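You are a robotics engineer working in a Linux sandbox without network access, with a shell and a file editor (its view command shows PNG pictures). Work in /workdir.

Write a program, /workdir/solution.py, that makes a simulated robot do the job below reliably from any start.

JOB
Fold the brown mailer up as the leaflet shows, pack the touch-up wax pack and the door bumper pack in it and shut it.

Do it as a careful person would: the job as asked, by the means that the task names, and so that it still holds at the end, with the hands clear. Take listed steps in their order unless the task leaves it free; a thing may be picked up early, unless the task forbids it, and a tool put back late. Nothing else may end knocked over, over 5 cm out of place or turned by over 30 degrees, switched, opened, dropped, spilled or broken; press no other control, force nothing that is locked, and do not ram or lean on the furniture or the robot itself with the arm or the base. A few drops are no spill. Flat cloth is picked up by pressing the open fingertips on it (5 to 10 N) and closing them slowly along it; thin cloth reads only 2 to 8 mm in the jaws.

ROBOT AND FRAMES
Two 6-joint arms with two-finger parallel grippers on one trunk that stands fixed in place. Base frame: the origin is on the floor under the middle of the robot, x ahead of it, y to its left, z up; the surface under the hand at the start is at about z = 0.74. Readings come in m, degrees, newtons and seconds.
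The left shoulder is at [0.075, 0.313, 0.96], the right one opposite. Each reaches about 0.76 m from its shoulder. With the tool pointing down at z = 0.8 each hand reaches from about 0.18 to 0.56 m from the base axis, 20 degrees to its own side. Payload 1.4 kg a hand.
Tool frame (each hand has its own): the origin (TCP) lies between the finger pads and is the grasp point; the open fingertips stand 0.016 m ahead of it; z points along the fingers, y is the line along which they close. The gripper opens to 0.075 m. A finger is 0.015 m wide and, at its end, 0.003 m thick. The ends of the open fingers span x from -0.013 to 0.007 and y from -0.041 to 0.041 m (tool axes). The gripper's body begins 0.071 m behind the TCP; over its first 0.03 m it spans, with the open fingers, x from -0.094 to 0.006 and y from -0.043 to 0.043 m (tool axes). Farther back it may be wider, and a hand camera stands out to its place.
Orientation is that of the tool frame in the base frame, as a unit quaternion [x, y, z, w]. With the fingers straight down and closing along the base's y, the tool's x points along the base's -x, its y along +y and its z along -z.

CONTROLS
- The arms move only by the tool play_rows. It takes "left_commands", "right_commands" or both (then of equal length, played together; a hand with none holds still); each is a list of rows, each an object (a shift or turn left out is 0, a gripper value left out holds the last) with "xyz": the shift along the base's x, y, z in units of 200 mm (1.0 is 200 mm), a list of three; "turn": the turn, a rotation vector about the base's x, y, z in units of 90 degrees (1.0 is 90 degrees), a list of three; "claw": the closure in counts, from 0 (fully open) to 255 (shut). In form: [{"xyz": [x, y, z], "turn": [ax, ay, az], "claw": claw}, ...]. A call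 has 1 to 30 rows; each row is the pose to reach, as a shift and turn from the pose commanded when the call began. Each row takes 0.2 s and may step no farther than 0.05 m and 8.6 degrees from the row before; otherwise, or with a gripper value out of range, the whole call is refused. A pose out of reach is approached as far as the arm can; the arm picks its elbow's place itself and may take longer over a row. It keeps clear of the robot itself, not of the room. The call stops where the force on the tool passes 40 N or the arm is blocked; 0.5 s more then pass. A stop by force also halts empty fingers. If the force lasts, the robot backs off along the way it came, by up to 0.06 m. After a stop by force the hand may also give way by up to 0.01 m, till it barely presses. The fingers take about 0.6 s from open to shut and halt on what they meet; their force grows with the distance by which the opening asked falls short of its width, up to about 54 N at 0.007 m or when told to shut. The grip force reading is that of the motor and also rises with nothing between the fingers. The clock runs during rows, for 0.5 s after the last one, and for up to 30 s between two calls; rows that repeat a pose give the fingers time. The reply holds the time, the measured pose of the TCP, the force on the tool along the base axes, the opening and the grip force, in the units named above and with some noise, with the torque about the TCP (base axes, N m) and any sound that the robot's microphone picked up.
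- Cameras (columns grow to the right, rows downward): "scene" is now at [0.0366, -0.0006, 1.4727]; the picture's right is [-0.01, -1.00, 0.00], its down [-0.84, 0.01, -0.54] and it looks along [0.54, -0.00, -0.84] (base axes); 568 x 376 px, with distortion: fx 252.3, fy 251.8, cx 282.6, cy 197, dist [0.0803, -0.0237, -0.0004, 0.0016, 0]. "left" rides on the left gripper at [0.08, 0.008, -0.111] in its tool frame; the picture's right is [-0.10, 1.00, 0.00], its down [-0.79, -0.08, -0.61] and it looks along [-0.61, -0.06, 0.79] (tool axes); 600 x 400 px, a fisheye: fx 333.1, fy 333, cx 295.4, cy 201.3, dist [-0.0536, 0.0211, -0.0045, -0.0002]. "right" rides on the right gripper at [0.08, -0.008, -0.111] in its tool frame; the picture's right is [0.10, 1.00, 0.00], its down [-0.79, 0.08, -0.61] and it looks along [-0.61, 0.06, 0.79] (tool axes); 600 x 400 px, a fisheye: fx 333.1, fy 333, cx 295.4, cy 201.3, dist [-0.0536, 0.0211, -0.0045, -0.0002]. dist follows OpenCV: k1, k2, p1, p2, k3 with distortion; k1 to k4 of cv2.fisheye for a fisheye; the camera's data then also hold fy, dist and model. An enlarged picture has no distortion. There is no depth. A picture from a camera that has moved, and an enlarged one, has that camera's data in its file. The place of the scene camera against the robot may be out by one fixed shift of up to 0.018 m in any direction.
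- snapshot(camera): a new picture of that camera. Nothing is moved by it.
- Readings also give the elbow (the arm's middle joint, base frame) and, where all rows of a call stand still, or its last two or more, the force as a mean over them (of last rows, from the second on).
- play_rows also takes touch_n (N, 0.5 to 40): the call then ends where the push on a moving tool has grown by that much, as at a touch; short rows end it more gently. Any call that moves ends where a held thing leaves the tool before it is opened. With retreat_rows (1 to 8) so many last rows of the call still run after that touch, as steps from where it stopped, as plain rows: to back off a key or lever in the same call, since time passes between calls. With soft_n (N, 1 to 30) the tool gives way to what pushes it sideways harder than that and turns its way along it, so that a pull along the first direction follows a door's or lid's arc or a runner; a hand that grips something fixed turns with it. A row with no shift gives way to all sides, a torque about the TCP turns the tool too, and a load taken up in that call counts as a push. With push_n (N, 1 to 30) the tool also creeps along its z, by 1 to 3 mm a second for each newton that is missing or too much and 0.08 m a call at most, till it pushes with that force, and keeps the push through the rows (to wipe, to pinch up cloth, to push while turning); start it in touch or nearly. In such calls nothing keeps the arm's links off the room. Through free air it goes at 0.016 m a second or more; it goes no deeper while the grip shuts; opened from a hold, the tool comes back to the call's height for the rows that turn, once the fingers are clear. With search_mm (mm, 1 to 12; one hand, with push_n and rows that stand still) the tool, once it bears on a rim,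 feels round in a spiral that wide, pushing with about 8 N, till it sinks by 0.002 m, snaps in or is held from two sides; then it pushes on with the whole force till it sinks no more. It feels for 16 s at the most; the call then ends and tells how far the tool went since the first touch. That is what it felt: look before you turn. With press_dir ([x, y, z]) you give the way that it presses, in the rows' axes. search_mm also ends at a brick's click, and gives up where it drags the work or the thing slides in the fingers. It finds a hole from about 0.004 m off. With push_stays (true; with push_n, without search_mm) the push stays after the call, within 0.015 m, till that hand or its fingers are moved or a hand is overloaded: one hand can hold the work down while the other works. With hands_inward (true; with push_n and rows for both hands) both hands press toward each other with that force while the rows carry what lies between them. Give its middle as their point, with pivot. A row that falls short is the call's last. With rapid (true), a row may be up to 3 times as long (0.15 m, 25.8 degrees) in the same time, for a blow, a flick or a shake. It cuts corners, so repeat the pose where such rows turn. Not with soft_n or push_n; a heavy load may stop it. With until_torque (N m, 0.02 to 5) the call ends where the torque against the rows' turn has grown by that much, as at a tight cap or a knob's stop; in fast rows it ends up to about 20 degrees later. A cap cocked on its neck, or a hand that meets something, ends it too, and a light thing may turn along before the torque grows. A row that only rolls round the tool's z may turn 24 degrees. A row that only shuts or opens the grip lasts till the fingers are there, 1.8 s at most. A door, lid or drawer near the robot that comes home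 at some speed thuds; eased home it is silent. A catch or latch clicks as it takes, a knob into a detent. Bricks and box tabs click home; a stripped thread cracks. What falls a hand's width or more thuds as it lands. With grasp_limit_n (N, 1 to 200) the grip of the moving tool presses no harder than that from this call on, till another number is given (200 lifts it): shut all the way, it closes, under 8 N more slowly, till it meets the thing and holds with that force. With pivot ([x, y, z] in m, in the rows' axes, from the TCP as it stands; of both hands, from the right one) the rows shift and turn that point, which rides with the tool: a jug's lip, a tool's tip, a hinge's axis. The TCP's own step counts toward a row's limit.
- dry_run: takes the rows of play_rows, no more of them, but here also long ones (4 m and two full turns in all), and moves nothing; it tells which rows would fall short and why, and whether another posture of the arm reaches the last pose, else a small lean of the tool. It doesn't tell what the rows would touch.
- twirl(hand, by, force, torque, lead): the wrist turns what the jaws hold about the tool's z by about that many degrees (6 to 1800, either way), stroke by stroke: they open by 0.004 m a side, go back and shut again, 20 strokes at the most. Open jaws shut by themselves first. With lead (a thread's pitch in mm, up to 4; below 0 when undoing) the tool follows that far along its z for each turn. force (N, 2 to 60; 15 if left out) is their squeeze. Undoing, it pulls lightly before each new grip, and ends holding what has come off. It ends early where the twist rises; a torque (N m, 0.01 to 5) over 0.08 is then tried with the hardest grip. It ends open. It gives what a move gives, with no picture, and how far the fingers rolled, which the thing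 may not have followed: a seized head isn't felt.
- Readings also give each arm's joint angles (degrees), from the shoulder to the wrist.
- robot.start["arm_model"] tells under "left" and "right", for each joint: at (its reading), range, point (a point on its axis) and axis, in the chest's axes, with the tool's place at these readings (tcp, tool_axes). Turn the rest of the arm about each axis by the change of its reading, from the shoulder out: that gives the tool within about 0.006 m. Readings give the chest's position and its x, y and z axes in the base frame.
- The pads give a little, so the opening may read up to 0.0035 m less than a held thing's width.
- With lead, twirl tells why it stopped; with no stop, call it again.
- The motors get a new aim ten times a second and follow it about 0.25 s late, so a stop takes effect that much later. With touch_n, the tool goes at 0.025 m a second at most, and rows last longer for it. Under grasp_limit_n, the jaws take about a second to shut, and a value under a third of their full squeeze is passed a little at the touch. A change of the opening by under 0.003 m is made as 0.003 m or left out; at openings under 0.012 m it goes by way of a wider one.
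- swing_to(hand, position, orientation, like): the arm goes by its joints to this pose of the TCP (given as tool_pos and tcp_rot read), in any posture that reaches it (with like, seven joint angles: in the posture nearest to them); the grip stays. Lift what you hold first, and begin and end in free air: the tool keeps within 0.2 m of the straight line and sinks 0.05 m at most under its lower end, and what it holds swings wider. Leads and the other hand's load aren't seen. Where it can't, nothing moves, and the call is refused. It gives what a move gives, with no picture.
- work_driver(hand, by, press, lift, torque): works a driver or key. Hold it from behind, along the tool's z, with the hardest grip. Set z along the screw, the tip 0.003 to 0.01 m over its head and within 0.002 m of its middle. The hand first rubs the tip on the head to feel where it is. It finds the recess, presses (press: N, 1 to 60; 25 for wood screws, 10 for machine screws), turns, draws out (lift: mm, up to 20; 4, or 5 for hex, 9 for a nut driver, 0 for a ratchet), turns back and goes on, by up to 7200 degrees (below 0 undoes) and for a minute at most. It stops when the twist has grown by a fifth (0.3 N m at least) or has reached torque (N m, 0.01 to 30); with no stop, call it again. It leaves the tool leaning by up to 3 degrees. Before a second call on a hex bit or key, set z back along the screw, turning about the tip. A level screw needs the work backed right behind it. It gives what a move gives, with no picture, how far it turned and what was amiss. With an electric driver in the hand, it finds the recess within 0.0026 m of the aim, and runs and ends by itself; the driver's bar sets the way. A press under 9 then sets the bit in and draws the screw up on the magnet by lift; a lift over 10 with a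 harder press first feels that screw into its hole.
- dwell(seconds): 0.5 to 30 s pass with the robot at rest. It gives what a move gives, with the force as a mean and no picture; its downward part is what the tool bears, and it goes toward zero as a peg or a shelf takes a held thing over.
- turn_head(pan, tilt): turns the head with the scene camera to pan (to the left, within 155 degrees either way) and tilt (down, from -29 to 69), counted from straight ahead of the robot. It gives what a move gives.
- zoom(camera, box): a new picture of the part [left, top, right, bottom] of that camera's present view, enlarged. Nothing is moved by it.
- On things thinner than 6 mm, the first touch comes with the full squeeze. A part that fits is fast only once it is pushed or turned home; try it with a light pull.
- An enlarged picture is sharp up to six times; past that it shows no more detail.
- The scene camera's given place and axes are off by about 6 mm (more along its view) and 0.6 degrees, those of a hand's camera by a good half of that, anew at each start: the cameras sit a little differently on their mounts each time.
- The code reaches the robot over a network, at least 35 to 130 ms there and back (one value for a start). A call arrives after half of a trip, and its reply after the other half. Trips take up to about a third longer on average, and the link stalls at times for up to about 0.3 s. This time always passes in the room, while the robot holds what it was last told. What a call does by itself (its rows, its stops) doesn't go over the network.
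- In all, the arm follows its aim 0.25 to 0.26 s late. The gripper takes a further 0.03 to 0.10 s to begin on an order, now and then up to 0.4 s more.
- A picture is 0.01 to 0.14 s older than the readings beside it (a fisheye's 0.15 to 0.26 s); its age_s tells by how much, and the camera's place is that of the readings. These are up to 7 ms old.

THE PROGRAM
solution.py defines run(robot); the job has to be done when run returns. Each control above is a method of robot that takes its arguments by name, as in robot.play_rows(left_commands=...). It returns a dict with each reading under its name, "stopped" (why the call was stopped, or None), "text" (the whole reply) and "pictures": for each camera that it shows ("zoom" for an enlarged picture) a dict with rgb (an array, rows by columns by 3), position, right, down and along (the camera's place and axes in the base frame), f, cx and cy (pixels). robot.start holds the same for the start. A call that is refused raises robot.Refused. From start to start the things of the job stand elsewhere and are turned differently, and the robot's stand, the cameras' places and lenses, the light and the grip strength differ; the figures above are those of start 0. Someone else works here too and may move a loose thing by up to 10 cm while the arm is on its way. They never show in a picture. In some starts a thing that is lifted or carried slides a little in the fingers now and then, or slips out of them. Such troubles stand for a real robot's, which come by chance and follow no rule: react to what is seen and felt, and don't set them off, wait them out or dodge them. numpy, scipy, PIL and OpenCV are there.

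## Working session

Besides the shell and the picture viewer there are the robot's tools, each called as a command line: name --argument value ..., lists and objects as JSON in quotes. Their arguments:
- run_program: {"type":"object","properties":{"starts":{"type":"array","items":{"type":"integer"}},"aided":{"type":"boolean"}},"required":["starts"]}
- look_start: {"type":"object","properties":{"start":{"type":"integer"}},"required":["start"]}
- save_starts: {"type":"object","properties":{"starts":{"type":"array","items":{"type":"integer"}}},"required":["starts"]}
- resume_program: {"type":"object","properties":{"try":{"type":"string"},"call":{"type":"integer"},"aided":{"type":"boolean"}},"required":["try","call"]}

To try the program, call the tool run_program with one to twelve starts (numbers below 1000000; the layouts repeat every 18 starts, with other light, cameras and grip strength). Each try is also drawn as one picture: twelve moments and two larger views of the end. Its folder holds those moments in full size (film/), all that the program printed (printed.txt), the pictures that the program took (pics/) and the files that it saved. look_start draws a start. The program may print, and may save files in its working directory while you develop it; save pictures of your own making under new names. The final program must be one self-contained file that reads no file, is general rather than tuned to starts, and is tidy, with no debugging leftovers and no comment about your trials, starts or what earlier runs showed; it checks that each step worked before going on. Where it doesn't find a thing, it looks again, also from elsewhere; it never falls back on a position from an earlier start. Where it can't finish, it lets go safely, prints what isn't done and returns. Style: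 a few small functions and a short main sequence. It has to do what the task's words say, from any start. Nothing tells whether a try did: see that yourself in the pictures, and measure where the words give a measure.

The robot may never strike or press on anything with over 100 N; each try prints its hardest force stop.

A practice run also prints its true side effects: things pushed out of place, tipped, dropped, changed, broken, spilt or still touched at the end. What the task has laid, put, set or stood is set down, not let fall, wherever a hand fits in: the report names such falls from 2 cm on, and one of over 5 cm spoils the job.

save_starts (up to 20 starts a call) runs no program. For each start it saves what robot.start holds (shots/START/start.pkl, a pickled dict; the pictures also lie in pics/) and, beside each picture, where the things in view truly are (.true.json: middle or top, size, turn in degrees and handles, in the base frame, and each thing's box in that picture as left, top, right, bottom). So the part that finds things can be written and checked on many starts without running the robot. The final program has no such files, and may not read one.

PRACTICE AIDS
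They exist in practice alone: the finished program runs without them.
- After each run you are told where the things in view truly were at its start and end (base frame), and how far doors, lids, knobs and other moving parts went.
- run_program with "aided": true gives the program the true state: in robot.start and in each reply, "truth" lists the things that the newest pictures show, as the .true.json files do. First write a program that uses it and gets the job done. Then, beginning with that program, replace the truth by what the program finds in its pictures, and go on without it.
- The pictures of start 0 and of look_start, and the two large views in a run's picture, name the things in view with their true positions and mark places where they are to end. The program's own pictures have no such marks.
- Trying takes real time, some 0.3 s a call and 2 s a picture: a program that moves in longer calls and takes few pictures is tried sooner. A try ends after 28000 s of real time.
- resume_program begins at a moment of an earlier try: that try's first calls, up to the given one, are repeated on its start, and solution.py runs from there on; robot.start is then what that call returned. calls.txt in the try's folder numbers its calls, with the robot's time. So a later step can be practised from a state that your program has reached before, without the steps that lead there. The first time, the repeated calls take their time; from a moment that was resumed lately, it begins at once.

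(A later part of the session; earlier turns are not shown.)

run_program --starts '[57,59,60,61,63,64,66,68,69,71,72,73]' --aided true

```text
start 57: the program ran to its end; ended at 1076 s after 486 calls; force stops 0; side effects: none; picture: runs/127_start57/film.png
truly, at the start (base frame, m): brown mailer middle [0.319, -0.107, 0.741], turned -87.0 degrees; touch-up wax pack middle [0.411, 0.267, 0.749], turned -139.0 degrees; brown mailer inside top [0.323, -0.107, 0.743], turned -87.0 degrees; door bumper pack middle [0.466, -0.354, 0.749], turned -143.0 degrees; brown mailer left wall top middle [0.311, 0.053, 0.741], turned to 0.0 degrees (shut 90.0, open 0.0); brown mailer left inner wall middle [0.31, 0.087, 0.741], turned to 0.0 degrees (shut 90.0, open 0.0); brown mailer left outer wall middle [0.313, 0.018, 0.741], turned to -0.0 degrees (shut 90.0, open 0.0); brown mailer left front ear middle [0.227, 0.004, 0.741], turned to -0.0 degrees (shut 90.0, open 0.0); brown mailer left back ear middle [0.4, 0.012, 0.741], turned to 0.0 degrees (shut 90.0, open 0.0); brown mailer front wall middle [0.231, -0.111, 0.741], turned to 0.0 degrees (shut 90.0, open 0.0); brown mailer back wall middle [0.407, -0.103, 0.741], turned to -0.0 degrees (shut 90.0, open 0.0); brown mailer left lid wing middle [0.488, 0.006, 0.741], turned to 0.0 degrees (shut 90.0, open 0.0); brown mailer lid middle [0.493, -0.099, 0.741], turned to -0.0 degrees (shut 90.0, open 0.0); brown mailer right front ear middle [0.238, -0.226, 0.741], turned to -0.0 degrees (shut 90.0, open 0.0); brown mailer right inner wall middle [0.328, -0.301, 0.741], turned to 0.0 degrees (shut 90.0, open 0.0); brown mailer right outer wall middle [0.325, -0.232, 0.741], turned to -0.0 degrees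 (shut 90.0, open 0.0)
truly, at the end (base frame, m): brown mailer middle [0.372, -0.006, 0.741], turned -80.0 degrees; touch-up wax pack middle [0.386, 0.002, 0.752], turned 100.0 degrees; brown mailer left wall top middle [0.356, 0.082, 0.805], turned to 85.2 degrees (shut 90.0, open 0.0); black bar pull middle [0.481, 0.7, 0.825], turned -95.0 degrees; brown mailer left outer wall middle [0.356, 0.086, 0.773], turned to 89.6 degrees (shut 90.0, open 0.0); brown mailer left inner wall middle [0.357, 0.079, 0.774], turned to 94.1 degrees (shut 90.0, open 0.0); brown mailer left lid wing middle [0.359, 0.074, 0.779], turned to 90.7 degrees (shut 90.0, open 0.0); brown mailer right wall top middle [0.388, -0.095, 0.805], turned to 83.7 degrees (shut 90.0, open 0.0); cabinet hinge carton middle [0.32, 0.78, 0.832], turned 180.0 degrees; brown mailer right outer wall middle [0.389, -0.098, 0.773], turned to 89.6 degrees (shut 90.0, open 0.0); brown mailer right inner wall middle [0.388, -0.091, 0.774], turned to 95.7 degrees (shut 90.0, open 0.0); brown mailer right lid wing middle [0.388, -0.087, 0.779], turned to 90.2 degrees (shut 90.0, open 0.0)
truly, parts that move: brown mailer left wall top turns from 90 (shut) to 0 (open) degrees: 0 at the start, -0.1 to 99.4 on the way, 85.2 at the end; brown mailer left inner wall turns from 90 (shut) to 0 (open) degrees: 0 at the start, 0 to 102.7 on the way, 94.1 at the end; brown mailer left outer wall turns from 90 (shut) to 0 (open) degrees: -0 at the start, -0.3 to 90.4 on the way, 89.6 at the end; brown mailer left front ear turns from 90 (shut) to 0 (open) degrees: -0 at the start, -5.9 to 147.3 on the way, 89.5 at the end; brown mailer left back ear turns from 90 (shut) to 0 (open) degrees: 0 at the start, -8.4 to 150.4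 on the way, 89.5 at the end; brown mailer front wall turns from 90 (shut) to 0 (open) degrees: 0 at the start, 0 to 137.8 on the way, 89.4 at the end; brown mailer back wall turns from 90 (shut) to 0 (open) degrees: -0 at the start, -0 to 140.2 on the way, 90.9 at the end; brown mailer left lid wing turns from 90 (shut) to 0 (open) degrees: 0 at the start, 0 to 153.2 on the way, 90.7 at the end
stow_pack: the touch-up wax pack is not in the fingers

start 59: the program ran to its end; ended at 906 s after 464 calls; force stops 0; side effects: none; picture: runs/127_start59/film.png
truly, at the start (base frame, m): brown mailer middle [0.371, 0.11, 0.741], turned -70.0 degrees; touch-up wax pack middle [0.443, 0.44, 0.749], turned -108.0 degrees; brown mailer inside top [0.375, 0.111, 0.743], turned -70.0 degrees; door bumper pack middle [0.469, -0.278, 0.749], turned -66.0 degrees; brown mailer left inner wall middle [0.304, 0.292, 0.741], turned to 0.0 degrees (shut 90.0, open 0.0); black bar pull middle [0.481, 0.85, 0.825], turned -95.0 degrees; cabinet hinge carton middle [0.32, 0.93, 0.832], turned 180.0 degrees; brown mailer left wall top middle [0.316, 0.26, 0.741], turned to 0.0 degrees (shut 90.0, open 0.0); brown mailer left outer wall middle [0.328, 0.227, 0.741], turned to -0.0 degrees (shut 90.0, open 0.0); brown mailer left back ear middle [0.413, 0.248, 0.741], turned to 0.0 degrees (shut 90.0, open 0.0); brown mailer right inner wall middle [0.438, -0.072, 0.741], turned to 0.0 degrees (shut 90.0, open 0.0); brown mailer right front ear middle [0.33, -0.028, 0.741], turned to -0.0 degrees (shut 90.0, open 0.0); brown mailer left lid wing middle [0.499, 0.269, 0.741], turned to 0.0 degrees (shut 90.0, open 0.0); brown mailer right wall top middle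 [0.427, -0.04, 0.741], turned to 0.0 degrees (shut 90.0, open 0.0); brown mailer left front ear middle [0.25, 0.187, 0.741], turned to -0.0 degrees (shut 90.0, open 0.0)
truly, at the end (base frame, m): brown mailer middle [0.396, -0.001, 0.741], turned -91.0 degrees; touch-up wax pack middle [0.409, 0.006, 0.752], turned 90.0 degrees; brown mailer inside top [0.4, -0.001, 0.743], turned -91.0 degrees; door bumper pack middle [0.384, -0.37, 0.749], turned 0.0 degrees; brown mailer right lid wing middle [0.45, -0.106, 0.86], turned to 9.0 degrees (shut 90.0, open 0.0); brown mailer left lid wing middle [0.456, 0.104, 0.86], turned to 0.1 degrees (shut 90.0, open 0.0); brown mailer right wall top middle [0.395, -0.091, 0.805], turned to 83.5 degrees (shut 90.0, open 0.0); brown mailer left wall top middle [0.397, 0.09, 0.804], turned to 92.1 degrees (shut 90.0, open 0.0); brown mailer right front ear middle [0.364, -0.09, 0.772], turned to 89.5 degrees (shut 90.0, open 0.0); brown mailer right outer wall middle [0.395, -0.094, 0.773], turned to 89.6 degrees (shut 90.0, open 0.0); brown mailer left outer wall middle [0.397, 0.093, 0.773], turned to 89.6 degrees (shut 90.0, open 0.0); brown mailer right inner wall middle [0.395, -0.087, 0.774], turned to 95.8 degrees (shut 90.0, open 0.0); brown mailer left inner wall middle [0.397, 0.086, 0.773], turned to 87.2 degrees (shut 90.0, open 0.0); brown mailer right back ear middle [0.427, -0.091, 0.772], turned to 89.5 degrees (shut 90.0, open 0.0)
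truly, parts that move: brown mailer left inner wall turns from 90 (shut) to 0 (open) degrees: 0 at the start, 0 to 107.3 on the way, 87.2 at the end; brown mailer left wall top turns from 90 (shut) to 0 (open) degrees: 0 at the start, -0.1 to 99 on the way, 92.1 at the end; brown mailer left outer wall turns from 90 (shut) to 0 (open) degrees: -0 at the start, -0 to 90.4 on the way, 89.6 at the end; brown mailer left back ear turns from 90 (shut) to 0 (open) degrees: 0 at the start, -8.1 to 145.9 on the way, 89.5 at the end; brown mailer right inner wall turns from 90 (shut) to 0 (open) degrees: 0 at the start, 0 to 109.5 on the way, 95.8 at the end; brown mailer right front ear turns from 90 (shut) to 0 (open) degrees: -0 at the start, -4.8 to 148.7 on the way, 89.5 at the end; brown mailer left lid wing turns from 90 (shut) to 0 (open) degrees: 0 at the start, 0 to 0.1 on the way, 0.1 at the end; brown mailer right wall top turns from 90 (shut) to 0 (open) degrees: 0 at the start, -0.1 to 94.8 on the way, 83.5 at the end
stow_pack: the touch-up wax pack is not to be seen
stow_pack: the touch-up wax pack is not to be seen
stow_pack: the touch-up wax pack is not to be seen
stow_pack: the touch-up wax pack is not to be seen

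start 60: the program ran to its end; ended at 1098 s after 483 calls; force stops 0; side effects: none; picture: runs/127_start60/film.png
truly, at the start (base frame, m): brown mailer middle [0.307, -0.071, 0.741], turned -114.0 degrees; touch-up wax pack middle [0.434, 0.258, 0.749], turned -87.0 degrees; brown mailer inside top [0.311, -0.073, 0.743], turned -114.0 degrees; door bumper pack middle [0.446, -0.473, 0.749], turned -2.0 degrees; brown mailer left wall top middle [0.374, 0.074, 0.741], turned to 0.0 degrees (shut 90.0, open 0.0); brown mailer right lid wing middle [0.423, -0.24, 0.741], turned to 0.0 degrees (shut 90.0, open 0.0); brown mailer left outer wall middle [0.359, 0.042, 0.741], turned to -0.0 degrees (shut 90.0, open 0.0); brown mailer right back ear middle [0.339, -0.212, 0.741], turned to 0.0 degrees (shut 90.0, open 0.0); brown mailer left front ear middle [0.276, 0.069, 0.741], turned to -0.0 degrees (shut 90.0, open 0.0); brown mailer left inner wall middle [0.388, 0.105, 0.741], turned to 0.0 degrees (shut 90.0, open 0.0); brown mailer lid middle [0.466, -0.144, 0.741], turned to -0.0 degrees (shut 90.0, open 0.0); brown mailer back wall middle [0.388, -0.108, 0.741], turned to -0.0 degrees (shut 90.0, open 0.0); brown mailer right outer wall middle [0.256, -0.185, 0.741], turned to -0.0 degrees (shut 90.0, open 0.0); brown mailer left back ear middle [0.434, -0.003, 0.741], turned to 0.0 degrees (shut 90.0, open 0.0); brown mailer right wall top middle [0.241, -0.217, 0.741], turned to 0.0 degrees (shut 90.0, open 0.0); brown mailer right inner wall middle [0.227, -0.248, 0.741], turned to 0.0 degrees (shut 90.0, open 0.0)
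truly, at the end (base frame, m): brown mailer middle [0.37, 0.004, 0.741], turned -79.0 degrees; touch-up wax pack middle [0.377, 0.014, 0.752], turned -79.0 degrees; black bar pull middle [0.481, 0.65, 0.825], turned -95.0 degrees; cabinet hinge carton middle [0.32, 0.73, 0.832], turned 180.0 degrees; brown mailer left wall top middle [0.353, 0.093, 0.804], turned to 93.1 degrees (shut 90.0, open 0.0); brown mailer left outer wall middle [0.352, 0.096, 0.773], turned to 89.6 degrees (shut 90.0, open 0.0); brown mailer left inner wall middle [0.353, 0.089, 0.773], turned to 86.2 degrees (shut 90.0, open 0.0); brown mailer left lid wing middle [0.355, 0.085, 0.779], turned to 89.0 degrees (shut 90.0, open 0.0); brown mailer right wall top middle [0.387, -0.084, 0.804], turned to 90.5 degrees (shut 90.0, open 0.0); brown mailer right outer wall middle [0.388, -0.088, 0.773], turned to 89.6 degrees (shut 90.0, open 0.0); brown mailer right inner wall middle [0.386, -0.081, 0.773], turned to 88.8 degrees (shut 90.0, open 0.0); brown mailer right lid wing middle [0.386, -0.076, 0.779], turned to 91.7 degrees (shut 90.0, open 0.0); brown mailer right back ear middle [0.417, -0.078, 0.771], turned to 89.5 degrees (shut 90.0, open 0.0)
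truly, parts that move: brown mailer left wall top turns from 90 (shut) to 0 (open) degrees: 0 at the start, -0.1 to 99.4 on the way, 93.1 at the end; brown mailer right lid wing turns from 90 (shut) to 0 (open) degrees: 0 at the start, -0.5 to 155 on the way, 91.7 at the end; brown mailer left outer wall turns from 90 (shut) to 0 (open) degrees: -0 at the start, -0 to 90.4 on the way, 89.6 at the end; brown mailer right back ear turns from 90 (shut) to 0 (open) degrees: 0 at the start, -5.3 to 146.8 on the way, 89.5 at the end; brown mailer left front ear turns from 90 (shut) to 0 (open) degrees: -0 at the start, -13.2 to 145.5 on the way, 89.5 at the end; brown mailer left inner wall turns from 90 (shut) to 0 (open) degrees: 0 at the start, 0 to 86.2 on the way, 86.2 at the end; brown mailer lid turns from 90 (shut) to 0 (open) degrees: -0 at the start, -1.8 to 91.5 on the way, 91.5 at the end; brown mailer back wall turns from 90 (shut) to 0 (open) degrees: -0 at the start, -0 to 138.3 on the way, 90.9 at the end
stow_pack: the door bumper pack is not in the fingers

start 61: the program ran to its end; ended at 1061 s after 457 calls; force stops 0; side effects: none; picture: runs/127_start61/film.png
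truly, at the start (base frame, m): brown mailer middle [0.441, 0.05, 0.741], turned -98.0 degrees; touch-up wax pack middle [0.524, 0.394, 0.749], turned 113.0 degrees; brown mailer inside top [0.445, 0.049, 0.743], turned -98.0 degrees; door bumper pack middle [0.547, -0.296, 0.749], turned -129.0 degrees; brown mailer left front ear middle [0.37, 0.175, 0.741], turned to -0.0 degrees (shut 90.0, open 0.0); brown mailer left inner wall middle [0.467, 0.242, 0.741], turned to 0.0 degrees (shut 90.0, open 0.0); brown mailer left wall top middle [0.462, 0.208, 0.741], turned to 0.0 degrees (shut 90.0, open 0.0); brown mailer left outer wall middle [0.458, 0.174, 0.741], turned to -0.0 degrees (shut 90.0, open 0.0); brown mailer right front ear middle [0.339, -0.052, 0.741], turned to -0.0 degrees (shut 90.0, open 0.0); brown mailer right inner wall middle [0.414, -0.143, 0.741], turned to 0.0 degrees (shut 90.0, open 0.0); brown mailer right wall top middle [0.419, -0.109, 0.741], turned to 0.0 degrees (shut 90.0, open 0.0); brown mailer right outer wall middle [0.424, -0.074, 0.741], turned to -0.0 degrees (shut 90.0, open 0.0); brown mailer left back ear middle [0.542, 0.152, 0.741], turned to 0.0 degrees (shut 90.0, open 0.0); brown mailer front wall middle [0.354, 0.062, 0.741], turned to 0.0 degrees (shut 90.0, open 0.0); brown mailer right back ear middle [0.511, -0.076, 0.741], turned to 0.0 degrees (shut 90.0, open 0.0); brown mailer back wall middle [0.528, 0.038, 0.741], turned to -0.0 degrees (shut 90.0, open 0.0)
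truly, at the end (base frame, m): touch-up wax pack middle [0.363, 0.021, 0.752], turned 102.0 degrees; door bumper pack middle [0.366, 0.006, 0.77], turned -77.0 degrees; brown mailer left wall top middle [0.332, 0.1, 0.804], turned to 90.9 degrees (shut 90.0, open 0.0); brown mailer left outer wall middle [0.331, 0.103, 0.773], turned to 89.6 degrees (shut 90.0, open 0.0); brown mailer left inner wall middle [0.333, 0.096, 0.773], turned to 88.4 degrees (shut 90.0, open 0.0); brown mailer left lid wing middle [0.335, 0.092, 0.779], turned to 90.3 degrees (shut 90.0, open 0.0); brown mailer right wall top middle [0.371, -0.077, 0.805], turned to 89.9 degrees (shut 90.0, open 0.0); brown mailer right front ear middle [0.34, -0.083, 0.772], turned to 89.5 degrees (shut 90.0, open 0.0); brown mailer right outer wall middle [0.372, -0.08, 0.773], turned to 89.6 degrees (shut 90.0, open 0.0); brown mailer right inner wall middle [0.371, -0.073, 0.774], turned to 89.4 degrees (shut 90.0, open 0.0); brown mailer right lid wing middle [0.371, -0.069, 0.779], turned to 89.1 degrees (shut 90.0, open 0.0)
truly, parts that move: brown mailer left front ear turns from 90 (shut) to 0 (open) degrees: -0 at the start, -11 to 148 on the way, 89.5 at the end; brown mailer left inner wall turns from 90 (shut) to 0 (open) degrees: 0 at the start, 0 to 106.5 on the way, 88.4 at the end; brown mailer left wall top turns from 90 (shut) to 0 (open) degrees: 0 at the start, -0.1 to 99.5 on the way, 90.9 at the end; brown mailer left outer wall turns from 90 (shut) to 0 (open) degrees: -0 at the start, -0 to 90.4 on the way, 89.6 at the end; brown mailer right front ear turns from 90 (shut) to 0 (open) degrees: -0 at the start, -11 to 149 on the way, 89.5 at the end; brown mailer right inner wall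 turns from 90 (shut) to 0 (open) degrees: 0 at the start, 0 to 89.5 on the way, 89.4 at the end; brown mailer right wall top turns from 90 (shut) to 0 (open) degrees: 0 at the start, -0.1 to 95.1 on the way, 89.9 at the end; brown mailer right outer wall turns from 90 (shut) to 0 (open) degrees: -0 at the start, -0.9 to 94.8 on the way, 89.6 at the end

start 63: the program ran to its end; ended at 1051 s after 461 calls; force stops 0; side effects: none; picture: runs/127_start63/film.png
truly, at the start (base frame, m): brown mailer middle [0.27, 0.034, 0.741], turned -112.0 degrees; touch-up wax pack middle [0.375, 0.379, 0.749], turned -15.0 degrees; brown mailer inside top [0.274, 0.033, 0.743], turned -112.0 degrees; door bumper pack middle [0.352, -0.286, 0.749], turned 44.0 degrees; brown mailer right outer wall middle [0.223, -0.082, 0.741], turned to -0.0 degrees (shut 90.0, open 0.0); brown mailer right back ear middle [0.307, -0.105, 0.741], turned to 0.0 degrees (shut 90.0, open 0.0); brown mailer right wall top middle [0.21, -0.114, 0.741], turned to 0.0 degrees (shut 90.0, open 0.0); brown mailer left outer wall middle [0.318, 0.15, 0.741], turned to -0.0 degrees (shut 90.0, open 0.0); brown mailer left wall top middle [0.331, 0.182, 0.741], turned to 0.0 degrees (shut 90.0, open 0.0); brown mailer left front ear middle [0.234, 0.173, 0.741], turned to -0.0 degrees (shut 90.0, open 0.0); brown mailer right inner wall middle [0.197, -0.146, 0.741], turned to 0.0 degrees (shut 90.0, open 0.0); brown mailer left inner wall middle [0.344, 0.214, 0.741], turned to 0.0 degrees (shut 90.0, open 0.0); brown mailer right front ear middle [0.147, -0.04, 0.741], turned to -0.0 degrees (shut 90.0, open 0.0); brown mailer back wall middle [0.352, 0.001, 0.741],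 turned to -0.0 degrees (shut 90.0, open 0.0); brown mailer left back ear middle [0.394, 0.108, 0.741], turned to 0.0 degrees (shut 90.0, open 0.0); brown mailer right lid wing middle [0.392, -0.13, 0.741], turned to 0.0 degrees (shut 90.0, open 0.0)
truly, at the end (base frame, m): brown mailer middle [0.365, -0.008, 0.741], turned -81.0 degrees; touch-up wax pack middle [0.377, 0.0, 0.752], turned -82.0 degrees; door bumper pack middle [0.38, -0.017, 0.77], turned 98.0 degrees; brown mailer left wall top middle [0.352, 0.082, 0.805], turned to 90.1 degrees (shut 90.0, open 0.0); brown mailer left outer wall middle [0.351, 0.085, 0.773], turned to 89.6 degrees (shut 90.0, open 0.0); brown mailer left inner wall middle [0.352, 0.078, 0.774], turned to 89.2 degrees (shut 90.0, open 0.0); brown mailer left lid wing middle [0.354, 0.074, 0.779], turned to 89.1 degrees (shut 90.0, open 0.0); brown mailer right wall top middle [0.379, -0.097, 0.805], turned to 81.1 degrees (shut 90.0, open 0.0); brown mailer right outer wall middle [0.379, -0.1, 0.773], turned to 89.6 degrees (shut 90.0, open 0.0); brown mailer right inner wall middle [0.378, -0.093, 0.775], turned to 98.2 degrees (shut 90.0, open 0.0); brown mailer right lid wing middle [0.379, -0.088, 0.779], turned to 91.1 degrees (shut 90.0, open 0.0); brown mailer right back ear middle [0.409, -0.092, 0.771], turned to 89.5 degrees (shut 90.0, open 0.0)
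truly, parts that move: brown mailer right outer wall turns from 90 (shut) to 0 (open) degrees: -0 at the start, -0 to 96.4 on the way, 89.6 at the end; brown mailer right back ear turns from 90 (shut) to 0 (open) degrees: 0 at the start, -8.6 to 142.4 on the way, 89.5 at the end; brown mailer right wall top turns from 90 (shut) to 0 (open) degrees: 0 at the start, -0.1 to 99.4 on the way, 81.1 at the end; brown mailer left outer wall turns from 90 (shut) to 0 (open) degrees: -0 at the start, -0 to 90.4 on the way, 89.6 at the end; brown mailer left wall top turns from 90 (shut) to 0 (open) degrees: 0 at the start, -0.1 to 99 on the way, 90.1 at the end; brown mailer left front ear turns from 90 (shut) to 0 (open) degrees: -0 at the start, -6.7 to 148.4 on the way, 89.5 at the end; brown mailer right inner wall turns from 90 (shut) to 0 (open) degrees: 0 at the start, 0 to 106.8 on the way, 98.2 at the end; brown mailer left inner wall turns from 90 (shut) to 0 (open) degrees: 0 at the start, 0 to 89.3 on the way, 89.2 at the end

start 64: the program ran to its end; ended at 1065 s after 472 calls; force stops 0; side effects: none; picture: runs/127_start64/film.png
truly, at the start (base frame, m): brown mailer middle [0.417, 0.057, 0.741], turned -63.0 degrees; touch-up wax pack middle [0.502, 0.408, 0.749], turned -34.0 degrees; brown mailer inside top [0.42, 0.059, 0.743], turned -63.0 degrees; door bumper pack middle [0.56, -0.247, 0.749], turned -110.0 degrees; brown mailer left outer wall middle [0.359, 0.168, 0.741], turned to -0.0 degrees (shut 90.0, open 0.0); brown mailer left wall top middle [0.343, 0.199, 0.741], turned to 0.0 degrees (shut 90.0, open 0.0); brown mailer left inner wall middle [0.327, 0.229, 0.741], turned to 0.0 degrees (shut 90.0, open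 0.0); brown mailer left front ear middle [0.287, 0.119, 0.741], turned to -0.0 degrees (shut 90.0, open 0.0); brown mailer left back ear middle [0.441, 0.199, 0.741], turned to 0.0 degrees (shut 90.0, open 0.0); brown mailer front wall middle [0.339, 0.017, 0.741], turned to 0.0 degrees (shut 90.0, open 0.0); brown mailer back wall middle [0.495, 0.097, 0.741], turned to -0.0 degrees (shut 90.0, open 0.0); brown mailer left lid wing middle [0.523, 0.231, 0.741], turned to 0.0 degrees (shut 90.0, open 0.0); brown mailer lid middle [0.571, 0.137, 0.741], turned to -0.0 degrees (shut 90.0, open 0.0); brown mailer right outer wall middle [0.474, -0.054, 0.741], turned to -0.0 degrees (shut 90.0, open 0.0); brown mailer right front ear middle [0.393, -0.085, 0.741], turned to -0.0 degrees (shut 90.0, open 0.0); brown mailer right back ear middle [0.546, -0.005, 0.741], turned to 0.0 degrees (shut 90.0, open 0.0)
truly, at the end (base frame, m): brown mailer middle [0.359, 0.005, 0.741], turned -77.0 degrees; touch-up wax pack middle [0.371, 0.018, 0.752], turned -77.0 degrees; door bumper pack middle [0.374, 0.0, 0.77], turned 103.0 degrees; brown mailer left wall top middle [0.338, 0.093, 0.805], turned to 89.4 degrees (shut 90.0, open 0.0); brown mailer left outer wall middle [0.338, 0.096, 0.773], turned to 89.6 degrees (shut 90.0, open 0.0); brown mailer right wall top middle [0.38, -0.083, 0.805], turned to 90.4 degrees (shut 90.0, open 0.0); brown mailer right front ear middle [0.349, -0.09, 0.772], turned to 89.5 degrees (shut 90.0, open 0.0); brown mailer left inner wall middle [0.339, 0.089, 0.774], turned to 89.9 degrees (shut 90.0, open 0.0); brown mailer left lid wing middle [0.342, 0.085, 0.779], turned to 90.7 degrees (shut 90.0, open 0.0); brown mailer right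 outer wall middle [0.381, -0.086, 0.773], turned to 89.6 degrees (shut 90.0, open 0.0); brown mailer right inner wall middle [0.379, -0.079, 0.773], turned to 89.0 degrees (shut 90.0, open 0.0); brown mailer right lid wing middle [0.379, -0.075, 0.779], turned to 89.1 degrees (shut 90.0, open 0.0); brown mailer right back ear middle [0.41, -0.076, 0.771], turned to 89.5 degrees (shut 90.0, open 0.0)
truly, parts that move: brown mailer left outer wall turns from 90 (shut) to 0 (open) degrees: -0 at the start, -0 to 90.4 on the way, 89.6 at the end; brown mailer left wall top turns from 90 (shut) to 0 (open) degrees: 0 at the start, -0.1 to 99.1 on the way, 89.4 at the end; brown mailer left inner wall turns from 90 (shut) to 0 (open) degrees: 0 at the start, 0 to 101.6 on the way, 89.9 at the end; brown mailer left front ear turns from 90 (shut) to 0 (open) degrees: -0 at the start, -12.8 to 148.5 on the way, 89.5 at the end; brown mailer left back ear turns from 90 (shut) to 0 (open) degrees: 0 at the start, -7.7 to 142.1 on the way, 89.5 at the end; brown mailer front wall turns from 90 (shut) to 0 (open) degrees: 0 at the start, 0 to 141.1 on the way, 89.4 at the end; brown mailer back wall turns from 90 (shut) to 0 (open) degrees: -0 at the start, -0 to 139.8 on the way, 90.9 at the end; brown mailer left lid wing turns from 90 (shut) to 0 (open) degrees: 0 at the start, 0 to 153.1 on the way, 90.7 at the end
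clear_pack: the door bumper pack is not in the fingers

start 66: the program ran to its end; ended at 1232 s after 506 calls; force stops 1, the hardest at 44 N; side effects: none; picture: runs/127_start66/film.png
truly, at the start (base frame, m): brown mailer middle [0.381, 0.055, 0.741], turned -96.0 degrees; touch-up wax pack middle [0.463, 0.4, 0.749], turned 107.0 degrees; brown mailer inside top [0.385, 0.055, 0.743], turned -96.0 degrees; door bumper pack middle [0.495, -0.31, 0.749], turned -171.0 degrees; brown mailer left front ear middle [0.307, 0.179, 0.741], turned to -0.0 degrees (shut 90.0, open 0.0); brown mailer right wall top middle [0.364, -0.104, 0.741], turned to 0.0 degrees (shut 90.0, open 0.0); brown mailer left outer wall middle [0.394, 0.179, 0.741], turned to -0.0 degrees (shut 90.0, open 0.0); brown mailer right inner wall middle [0.36, -0.138, 0.741], turned to 0.0 degrees (shut 90.0, open 0.0); brown mailer left wall top middle [0.398, 0.214, 0.741], turned to 0.0 degrees (shut 90.0, open 0.0); brown mailer right front ear middle [0.282, -0.05, 0.741], turned to -0.0 degrees (shut 90.0, open 0.0); brown mailer right outer wall middle [0.367, -0.069, 0.741], turned to -0.0 degrees (shut 90.0, open 0.0); brown mailer left inner wall middle [0.401, 0.248, 0.741], turned to 0.0 degrees (shut 90.0, open 0.0); brown mailer front wall middle [0.293, 0.064, 0.741], turned to 0.0 degrees (shut 90.0, open 0.0); brown mailer left back ear middle [0.479, 0.16, 0.741], turned to 0.0 degrees (shut 90.0, open 0.0); brown mailer right back ear middle [0.455, -0.068, 0.741], turned to 0.0 degrees (shut 90.0, open 0.0); brown mailer back wall middle [0.468, 0.046, 0.741], turned to -0.0 degrees (shut 90.0, open 0.0)
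truly, at the end (base frame, m): brown mailer middle [0.354, 0.011, 0.741], turned -76.0 degrees; touch-up wax pack middle [0.364, 0.022, 0.752], turned 104.0 degrees; brown mailer left wall top middle [0.331, 0.099, 0.804], turned to 94.2 degrees (shut 90.0, open 0.0); brown mailer left outer wall middle [0.33, 0.102, 0.773], turned to 89.6 degrees (shut 90.0, open 0.0); brown mailer left inner wall middle [0.332, 0.095, 0.773], turned to 85.2 degrees (shut 90.0, open 0.0); brown mailer left lid wing middle [0.335, 0.091, 0.779], turned to 90.9 degrees (shut 90.0, open 0.0); brown mailer right wall top middle [0.376, -0.076, 0.805], turned to 81.0 degrees (shut 90.0, open 0.0); brown mailer right outer wall middle [0.377, -0.079, 0.773], turned to 89.6 degrees (shut 90.0, open 0.0); brown mailer right inner wall middle [0.375, -0.072, 0.775], turned to 98.3 degrees (shut 90.0, open 0.0); brown mailer right lid wing middle [0.375, -0.068, 0.779], turned to 89.1 degrees (shut 90.0, open 0.0)
truly, parts that move: brown mailer left front ear turns from 90 (shut) to 0 (open) degrees: -0 at the start, -13.3 to 148.9 on the way, 89.5 at the end; brown mailer right wall top turns from 90 (shut) to 0 (open) degrees: 0 at the start, -0.1 to 98.7 on the way, 81 at the end; brown mailer left outer wall turns from 90 (shut) to 0 (open) degrees: -0 at the start, -0.1 to 90.4 on the way, 89.6 at the end; brown mailer right inner wall turns from 90 (shut) to 0 (open) degrees: 0 at the start, 0 to 112.6 on the way, 98.3 at the end; brown mailer left wall top turns from 90 (shut) to 0 (open) degrees: 0 at the start, -0.1 to 99.3 on the way, 94.2 at the end; brown mailer right front ear turns from 90 (shut) to 0 (open) degrees: -0 at the start, -13.3 to 147.5 on the way, 89.5 at the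 end; brown mailer right outer wall turns from 90 (shut) to 0 (open) degrees: -0 at the start, -0.4 to 94.4 on the way, 89.6 at the end; brown mailer left inner wall turns from 90 (shut) to 0 (open) degrees: 0 at the start, 0 to 85.2 on the way, 85.2 at the end

start 68: the program ran to its end; ended at 203 s after 155 calls; force stops 0; side effects: none; picture: runs/127_start68/film.png
truly, at the start (base frame, m): brown mailer middle [0.293, 0.115, 0.741], turned -106.0 degrees; touch-up wax pack middle [0.396, 0.398, 0.749], turned -94.0 degrees; brown mailer inside top [0.297, 0.114, 0.743], turned -106.0 degrees; door bumper pack middle [0.469, -0.27, 0.749], turned -34.0 degrees; brown mailer left inner wall middle [0.347, 0.302, 0.741], turned to 0.0 degrees (shut 90.0, open 0.0); brown mailer left wall top middle [0.337, 0.269, 0.741], turned to 0.0 degrees (shut 90.0, open 0.0); brown mailer left outer wall middle [0.328, 0.235, 0.741], turned to -0.0 degrees (shut 90.0, open 0.0); brown mailer left front ear middle [0.242, 0.25, 0.741], turned to -0.0 degrees (shut 90.0, open 0.0); brown mailer left back ear middle [0.408, 0.202, 0.741], turned to 0.0 degrees (shut 90.0, open 0.0); brown mailer left lid wing middle [0.49, 0.168, 0.741], turned to 0.0 degrees (shut 90.0, open 0.0); brown mailer front wall middle [0.209, 0.14, 0.741], turned to 0.0 degrees (shut 90.0, open 0.0); brown mailer back wall middle [0.378, 0.091, 0.741], turned to -0.0 degrees (shut 90.0, open 0.0); brown mailer lid middle [0.461, 0.067, 0.741], turned to -0.0 degrees (shut 90.0, open 0.0); brown mailer right outer wall middle [0.258, -0.005, 0.741], turned to -0.0 degrees (shut 90.0, open 0.0); brown mailer right front ear middle [0.178, 0.029, 0.741], turned to -0.0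 degrees (shut 90.0, open 0.0); brown mailer right back ear middle [0.344, -0.019, 0.741], turned to 0.0 degrees (shut 90.0, open 0.0)
truly, at the end (base frame, m): brown mailer middle [0.293, 0.115, 0.741], turned -106.0 degrees; touch-up wax pack middle [0.396, 0.398, 0.749], turned -94.0 degrees; brown mailer inside top [0.297, 0.114, 0.743], turned -106.0 degrees; door bumper pack middle [0.469, -0.27, 0.749], turned -34.0 degrees; brown mailer left inner wall middle [0.347, 0.302, 0.741], turned to 0.0 degrees (shut 90.0, open 0.0); brown mailer left wall top middle [0.337, 0.269, 0.741], turned to 0.0 degrees (shut 90.0, open 0.0); brown mailer left front ear middle [0.242, 0.25, 0.741], turned to -0.0 degrees (shut 90.0, open 0.0); brown mailer left outer wall middle [0.328, 0.235, 0.741], turned to -0.0 degrees (shut 90.0, open 0.0); brown mailer left back ear middle [0.408, 0.202, 0.741], turned to 0.0 degrees (shut 90.0, open 0.0); brown mailer front wall middle [0.209, 0.14, 0.741], turned to 0.0 degrees (shut 90.0, open 0.0); brown mailer right inner wall middle [0.239, -0.071, 0.741], turned to 0.0 degrees (shut 90.0, open 0.0); brown mailer left lid wing middle [0.49, 0.168, 0.741], turned to 0.0 degrees (shut 90.0, open 0.0); brown mailer back wall middle [0.378, 0.091, 0.741], turned to -0.0 degrees (shut 90.0, open 0.0); brown mailer right wall top middle [0.249, -0.038, 0.741], turned to 0.0 degrees (shut 90.0, open 0.0); black bar pull middle [0.481, 0.8, 0.825], turned -95.0 degrees
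truly, parts that move: brown mailer left inner wall turns from 90 (shut) to 0 (open) degrees: 0 at the start, 0 to 0 on the way, 0 at the end; brown mailer left wall top turns from 90 (shut) to 0 (open) degrees: 0 at the start, 0 to 0 on the way, 0 at the end; brown mailer left outer wall turns from 90 (shut) to 0 (open) degrees: -0 at the start, -0 to -0 on the way, -0 at the end; brown mailer left front ear turns from 90 (shut) to 0 (open) degrees: -0 at the start, -0 to -0 on the way, -0 at the end; brown mailer left back ear turns from 90 (shut) to 0 (open) degrees: 0 at the start, 0 to 0 on the way, 0 at the end; brown mailer left lid wing turns from 90 (shut) to 0 (open) degrees: 0 at the start, 0 to 0 on the way, 0 at the end; brown mailer front wall turns from 90 (shut) to 0 (open) degrees: 0 at the start, 0 to 0 on the way, 0 at the end; brown mailer back wall turns from 90 (shut) to 0 (open) degrees: -0 at the start, -0 to -0 on the way, -0 at the end

start 69: the program ran to its end; ended at 1090 s after 467 calls; force stops 0; side effects: none; picture: runs/127_start69/film.png
truly, at the start (base frame, m): brown mailer middle [0.444, -0.121, 0.741], turned -93.0 degrees; touch-up wax pack middle [0.457, 0.304, 0.749], turned -124.0 degrees; brown mailer inside top [0.448, -0.122, 0.743], turned -93.0 degrees; door bumper pack middle [0.457, -0.43, 0.749], turned 15.0 degrees; brown mailer left front ear middle [0.364, -0.002, 0.741], turned to -0.0 degrees (shut 90.0, open 0.0); brown mailer left wall top middle [0.453, 0.038, 0.741], turned to 0.0 degrees (shut 90.0, open 0.0); brown mailer left inner wall middle [0.455, 0.072, 0.741], turned to 0.0 degrees (shut 90.0, open 0.0); brown mailer left outer wall middle [0.451, 0.003, 0.741],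 turned to -0.0 degrees (shut 90.0, open 0.0); brown mailer front wall middle [0.357, -0.117, 0.741], turned to 0.0 degrees (shut 90.0, open 0.0); brown mailer right inner wall middle [0.434, -0.315, 0.741], turned to 0.0 degrees (shut 90.0, open 0.0); brown mailer right front ear middle [0.351, -0.231, 0.741], turned to -0.0 degrees (shut 90.0, open 0.0); brown mailer left back ear middle [0.537, -0.011, 0.741], turned to 0.0 degrees (shut 90.0, open 0.0); brown mailer right wall top middle [0.435, -0.281, 0.741], turned to 0.0 degrees (shut 90.0, open 0.0); brown mailer right outer wall middle [0.437, -0.246, 0.741], turned to -0.0 degrees (shut 90.0, open 0.0); brown mailer back wall middle [0.532, -0.126, 0.741], turned to -0.0 degrees (shut 90.0, open 0.0)
truly, at the end (base frame, m): brown mailer middle [0.359, 0.011, 0.741], turned -75.0 degrees; touch-up wax pack middle [0.37, 0.026, 0.752], turned 103.0 degrees; brown mailer left wall top middle [0.337, 0.098, 0.804], turned to 93.6 degrees (shut 90.0, open 0.0); brown mailer left outer wall middle [0.336, 0.101, 0.773], turned to 89.6 degrees (shut 90.0, open 0.0); brown mailer left inner wall middle [0.337, 0.094, 0.773], turned to 85.7 degrees (shut 90.0, open 0.0); brown mailer left lid wing middle [0.34, 0.091, 0.779], turned to 89.1 degrees (shut 90.0, open 0.0); brown mailer right wall top middle [0.382, -0.076, 0.805], turned to 87.6 degrees (shut 90.0, open 0.0); cabinet hinge carton middle [0.37, 0.78, 0.832], turned 180.0 degrees; black bar pull middle [0.53, 0.7, 0.825], turned -95.0 degrees; brown mailer right outer wall middle [0.383, -0.08, 0.773], turned to 89.6 degrees (shut 90.0, open 0.0); brown mailer right inner wall middle [0.381, -0.073, 0.774], turned to 91.7 degrees (shut 90.0, open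 0.0); brown mailer right lid wing middle [0.381, -0.068, 0.779], turned to 89.8 degrees (shut 90.0, open 0.0); brown mailer right back ear middle [0.412, -0.068, 0.771], turned to 89.5 degrees (shut 90.0, open 0.0)
truly, parts that move: brown mailer left front ear turns from 90 (shut) to 0 (open) degrees: -0 at the start, -7.8 to 151.3 on the way, 89.5 at the end; brown mailer left wall top turns from 90 (shut) to 0 (open) degrees: 0 at the start, -0.1 to 99.4 on the way, 93.6 at the end; brown mailer left inner wall turns from 90 (shut) to 0 (open) degrees: 0 at the start, 0 to 102.1 on the way, 85.7 at the end; brown mailer left outer wall turns from 90 (shut) to 0 (open) degrees: -0 at the start, -0 to 90.4 on the way, 89.6 at the end; brown mailer front wall turns from 90 (shut) to 0 (open) degrees: 0 at the start, 0 to 138.7 on the way, 89.4 at the end; brown mailer right inner wall turns from 90 (shut) to 0 (open) degrees: 0 at the start, 0 to 107.4 on the way, 91.7 at the end; brown mailer right front ear turns from 90 (shut) to 0 (open) degrees: -0 at the start, -7.8 to 148.1 on the way, 89.5 at the end; brown mailer left back ear turns from 90 (shut) to 0 (open) degrees: 0 at the start, -5.7 to 141.7 on the way, 89.5 at the end

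start 71: the program ran to its end; ended at 1053 s after 452 calls; force stops 0; side effects: none; picture: runs/127_start71/film.png
truly, at the start (base frame, m): brown mailer middle [0.351, -0.031, 0.741], turned -122.0 degrees; touch-up wax pack middle [0.446, 0.342, 0.749], turned -149.0 degrees; brown mailer inside top [0.355, -0.033, 0.743], turned -122.0 degrees; door bumper pack middle [0.493, -0.341, 0.749], turned -170.0 degrees; brown mailer right back ear middle [0.363, -0.175, 0.741], turned to 0.0 degrees (shut 90.0, open 0.0); brown mailer left front ear middle [0.339, 0.112, 0.741], turned to -0.0 degrees (shut 90.0, open 0.0); brown mailer right lid wing middle [0.443, -0.213, 0.741], turned to 0.0 degrees (shut 90.0, open 0.0); brown mailer front wall middle [0.277, 0.016, 0.741], turned to 0.0 degrees (shut 90.0, open 0.0); brown mailer left outer wall middle [0.418, 0.075, 0.741], turned to -0.0 degrees (shut 90.0, open 0.0); brown mailer right outer wall middle [0.285, -0.137, 0.741], turned to -0.0 degrees (shut 90.0, open 0.0); brown mailer right wall top middle [0.266, -0.167, 0.741], turned to 0.0 degrees (shut 90.0, open 0.0); brown mailer left wall top middle [0.436, 0.104, 0.741], turned to 0.0 degrees (shut 90.0, open 0.0); brown mailer back wall middle [0.426, -0.078, 0.741], turned to -0.0 degrees (shut 90.0, open 0.0); brown mailer right inner wall middle [0.248, -0.196, 0.741], turned to 0.0 degrees (shut 90.0, open 0.0); brown mailer lid middle [0.499, -0.124, 0.741], turned to -0.0 degrees (shut 90.0, open 0.0); brown mailer left inner wall middle [0.455, 0.133, 0.741], turned to 0.0 degrees (shut 90.0, open 0.0)
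truly, at the end (base frame, m): brown mailer middle [0.365, 0.003, 0.741], turned -77.0 degrees; touch-up wax pack middle [0.375, 0.01, 0.752], turned 104.0 degrees; brown mailer left wall top middle [0.345, 0.091, 0.805], turned to 90.0 degrees (shut 90.0, open 0.0); brown mailer left outer wall middle [0.344, 0.094, 0.773], turned to 89.6 degrees (shut 90.0, open 0.0); brown mailer left inner wall middle [0.346, 0.087, 0.774], turned to 89.3 degrees (shut 90.0, open 0.0); brown mailer left lid wing middle [0.348, 0.083, 0.779], turned to 89.9 degrees (shut 90.0, open 0.0); brown mailer right wall top middle [0.385, -0.085, 0.805], turned to 86.1 degrees (shut 90.0, open 0.0); brown mailer right outer wall middle [0.385, -0.089, 0.773], turned to 89.6 degrees (shut 90.0, open 0.0); brown mailer right inner wall middle [0.384, -0.082, 0.774], turned to 93.2 degrees (shut 90.0, open 0.0); brown mailer right lid wing middle [0.384, -0.077, 0.779], turned to 89.8 degrees (shut 90.0, open 0.0); black bar pull middle [0.531, 0.75, 0.825], turned -95.0 degrees; cabinet hinge carton middle [0.37, 0.83, 0.832], turned 180.0 degrees
truly, parts that move: brown mailer right back ear turns from 90 (shut) to 0 (open) degrees: 0 at the start, -8.6 to 147.1 on the way, 89.5 at the end; brown mailer left front ear turns from 90 (shut) to 0 (open) degrees: -0 at the start, -5.8 to 148.1 on the way, 89.5 at the end; brown mailer right lid wing turns from 90 (shut) to 0 (open) degrees: 0 at the start, -0.8 to 151.7 on the way, 89.8 at the end; brown mailer front wall turns from 90 (shut) to 0 (open) degrees: 0 at the start, 0 to 137.7 on the way, 89.4 at the end; brown mailer left outer wall turns from 90 (shut) to 0 (open) degrees: -0 at the start, -0 to 90.4 on the way, 89.6 at the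 end; brown mailer right outer wall turns from 90 (shut) to 0 (open) degrees: -0 at the start, -0.2 to 95.1 on the way, 89.6 at the end; brown mailer right wall top turns from 90 (shut) to 0 (open) degrees: 0 at the start, -0.1 to 97.3 on the way, 86.1 at the end; brown mailer left wall top turns from 90 (shut) to 0 (open) degrees: 0 at the start, -0.1 to 98.8 on the way, 90 at the end

start 72: the program ran to its end; ended at 1115 s after 480 calls; force stops 1, the hardest at 53 N; side effects: none; picture: runs/127_start72/film.png
truly, at the start (base frame, m): brown mailer middle [0.442, 0.086, 0.741], turned -133.0 degrees; touch-up wax pack middle [0.494, 0.355, 0.749], turned 70.0 degrees; brown mailer inside top [0.445, 0.084, 0.743], turned -133.0 degrees; door bumper pack middle [0.508, -0.324, 0.749], turned -72.0 degrees; cabinet hinge carton middle [0.42, 0.83, 0.832], turned 180.0 degrees; black bar pull middle [0.581, 0.75, 0.825], turned -95.0 degrees; brown mailer left front ear middle [0.458, 0.229, 0.741], turned to -0.0 degrees (shut 90.0, open 0.0); cabinet face frame middle [0.082, 0.892, 0.834], turned -177.0 degrees
truly, at the end (base frame, m): touch-up wax pack middle [0.38, 0.017, 0.752], turned -79.0 degrees; brown mailer left wall top middle [0.35, 0.097, 0.805], turned to 90.0 degrees (shut 90.0, open 0.0); brown mailer left outer wall middle [0.349, 0.101, 0.773], turned to 89.6 degrees (shut 90.0, open 0.0); brown mailer left inner wall middle [0.35, 0.094, 0.774], turned to 89.3 degrees (shut 90.0, open 0.0); brown mailer left lid wing middle [0.353, 0.089, 0.779], turned to 90.2 degrees (shut 90.0, open 0.0); brown mailer right wall top middle [0.386, -0.079, 0.805], turned to 88.8 degrees (shut 90.0, open 0.0); brown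 mailer right outer wall middle [0.387, -0.083, 0.773], turned to 89.6 degrees (shut 90.0, open 0.0); brown mailer right inner wall middle [0.385, -0.076, 0.774], turned to 90.5 degrees (shut 90.0, open 0.0); brown mailer right lid wing middle [0.386, -0.071, 0.779], turned to 89.3 degrees (shut 90.0, open 0.0)
truly, parts that move: brown mailer left front ear turns from 90 (shut) to 0 (open) degrees: -0 at the start, -12.2 to 148.6 on the way, 89.5 at the end; brown mailer front wall turns from 90 (shut) to 0 (open) degrees: 0 at the start, 0 to 140.8 on the way, 89.4 at the end; brown mailer left outer wall turns from 90 (shut) to 0 (open) degrees: -0 at the start, -0.2 to 90.4 on the way, 89.6 at the end; brown mailer left wall top turns from 90 (shut) to 0 (open) degrees: 0 at the start, -0.1 to 98.9 on the way, 90 at the end; brown mailer left inner wall turns from 90 (shut) to 0 (open) degrees: 0 at the start, 0 to 109.2 on the way, 89.3 at the end; brown mailer right front ear turns from 90 (shut) to 0 (open) degrees: -0 at the start, -12.2 to 147.5 on the way, 89.5 at the end; brown mailer right inner wall turns from 90 (shut) to 0 (open) degrees: 0 at the start, 0 to 109.5 on the way, 90.5 at the end; brown mailer right lid wing turns from 90 (shut) to 0 (open) degrees: 0 at the start, -0.9 to 150.9 on the way, 89.3 at the end

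start 73: the program ran to its end; ended at 1085 s after 471 calls; force stops 0; side effects: none; picture: runs/127_start73/film.png
truly, at the start (base frame, m): brown mailer middle [0.37, 0.027, 0.741], turned -140.0 degrees; touch-up wax pack middle [0.478, 0.242, 0.749], turned 40.0 degrees; brown mailer inside top [0.373, 0.024, 0.743], turned -140.0 degrees; door bumper pack middle [0.482, -0.433, 0.749], turned 128.0 degrees; brown mailer right lid wing middle [0.401, -0.175, 0.741], turned to 0.0 degrees (shut 90.0, open 0.0); brown mailer right back ear middle [0.337, -0.113, 0.741], turned to 0.0 degrees (shut 90.0, open 0.0); brown mailer lid middle [0.481, -0.107, 0.741], turned to -0.0 degrees (shut 90.0, open 0.0); brown mailer right outer wall middle [0.274, -0.053, 0.741], turned to -0.0 degrees (shut 90.0, open 0.0); brown mailer back wall middle [0.426, -0.041, 0.741], turned to -0.0 degrees (shut 90.0, open 0.0); brown mailer right wall top middle [0.247, -0.075, 0.741], turned to 0.0 degrees (shut 90.0, open 0.0); brown mailer right inner wall middle [0.221, -0.097, 0.741], turned to 0.0 degrees (shut 90.0, open 0.0); brown mailer tuck flap middle [0.534, -0.171, 0.741], turned to -0.0 degrees (shut 90.0, open 0.0); brown mailer right front ear middle [0.226, 0.02, 0.741], turned to -0.0 degrees (shut 90.0, open 0.0); brown mailer left lid wing middle [0.563, -0.04, 0.741], turned to 0.0 degrees (shut 90.0, open 0.0); brown mailer left back ear middle [0.514, 0.034, 0.741], turned to 0.0 degrees (shut 90.0, open 0.0); brown mailer front wall middle [0.314, 0.094, 0.741], turned to 0.0 degrees (shut 90.0, open 0.0)
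truly, at the end (base frame, m): brown mailer middle [0.367, 0.002, 0.741], turned -79.0 degrees; touch-up wax pack middle [0.377, 0.013, 0.752], turned -79.0 degrees; brown mailer left wall top middle [0.349, 0.091, 0.804], turned to 93.5 degrees (shut 90.0, open 0.0); brown mailer left outer wall middle [0.348, 0.094, 0.773], turned to 89.6 degrees (shut 90.0, open 0.0); brown mailer left inner wall middle [0.35, 0.087, 0.773], turned to 85.8 degrees (shut 90.0, open 0.0); brown mailer left lid wing middle [0.352, 0.083, 0.779], turned to 89.1 degrees (shut 90.0, open 0.0); brown mailer right wall top middle [0.385, -0.086, 0.805], turned to 83.2 degrees (shut 90.0, open 0.0); black bar pull middle [0.531, 0.7, 0.825], turned -95.0 degrees; cabinet hinge carton middle [0.37, 0.78, 0.832], turned 180.0 degrees; brown mailer right outer wall middle [0.386, -0.089, 0.773], turned to 89.6 degrees (shut 90.0, open 0.0); brown mailer right inner wall middle [0.384, -0.082, 0.774], turned to 96.1 degrees (shut 90.0, open 0.0); brown mailer right lid wing middle [0.384, -0.078, 0.779], turned to 89.1 degrees (shut 90.0, open 0.0); brown mailer right back ear middle [0.415, -0.08, 0.771], turned to 89.5 degrees (shut 90.0, open 0.0)
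truly, parts that move: brown mailer right lid wing turns from 90 (shut) to 0 (open) degrees: 0 at the start, -0.8 to 148.3 on the way, 89.1 at the end; brown mailer right back ear turns from 90 (shut) to 0 (open) degrees: 0 at the start, -8.8 to 145.9 on the way, 89.5 at the end; brown mailer lid turns from 90 (shut) to 0 (open) degrees: -0 at the start, -4.5 to 91.5 on the way, 91.5 at the end; brown mailer right outer wall turns from 90 (shut) to 0 (open) degrees: -0 at the start, -0 to 95.7 on the way, 89.6 at the end; brown mailer back wall turns from 90 (shut) to 0 (open) degrees: -0 at the start, -0 to 140.4 on the way, 90.9 at the end; brown mailer right wall top turns from 90 (shut) to 0 (open) degrees: 0 at the start, -0.1 to 99.3 on the way, 83.2 at the end; brown mailer right inner wall turns from 90 (shut) to 0 (open) degrees: 0 at the start, 0 to 104.9 on the way, 96.1 at the end; brown mailer tuck flap turns from 90 (shut) to 0 (open) degrees: -0 at the start, -0.6 to 116.7 on the way, 88.1 at the end
```

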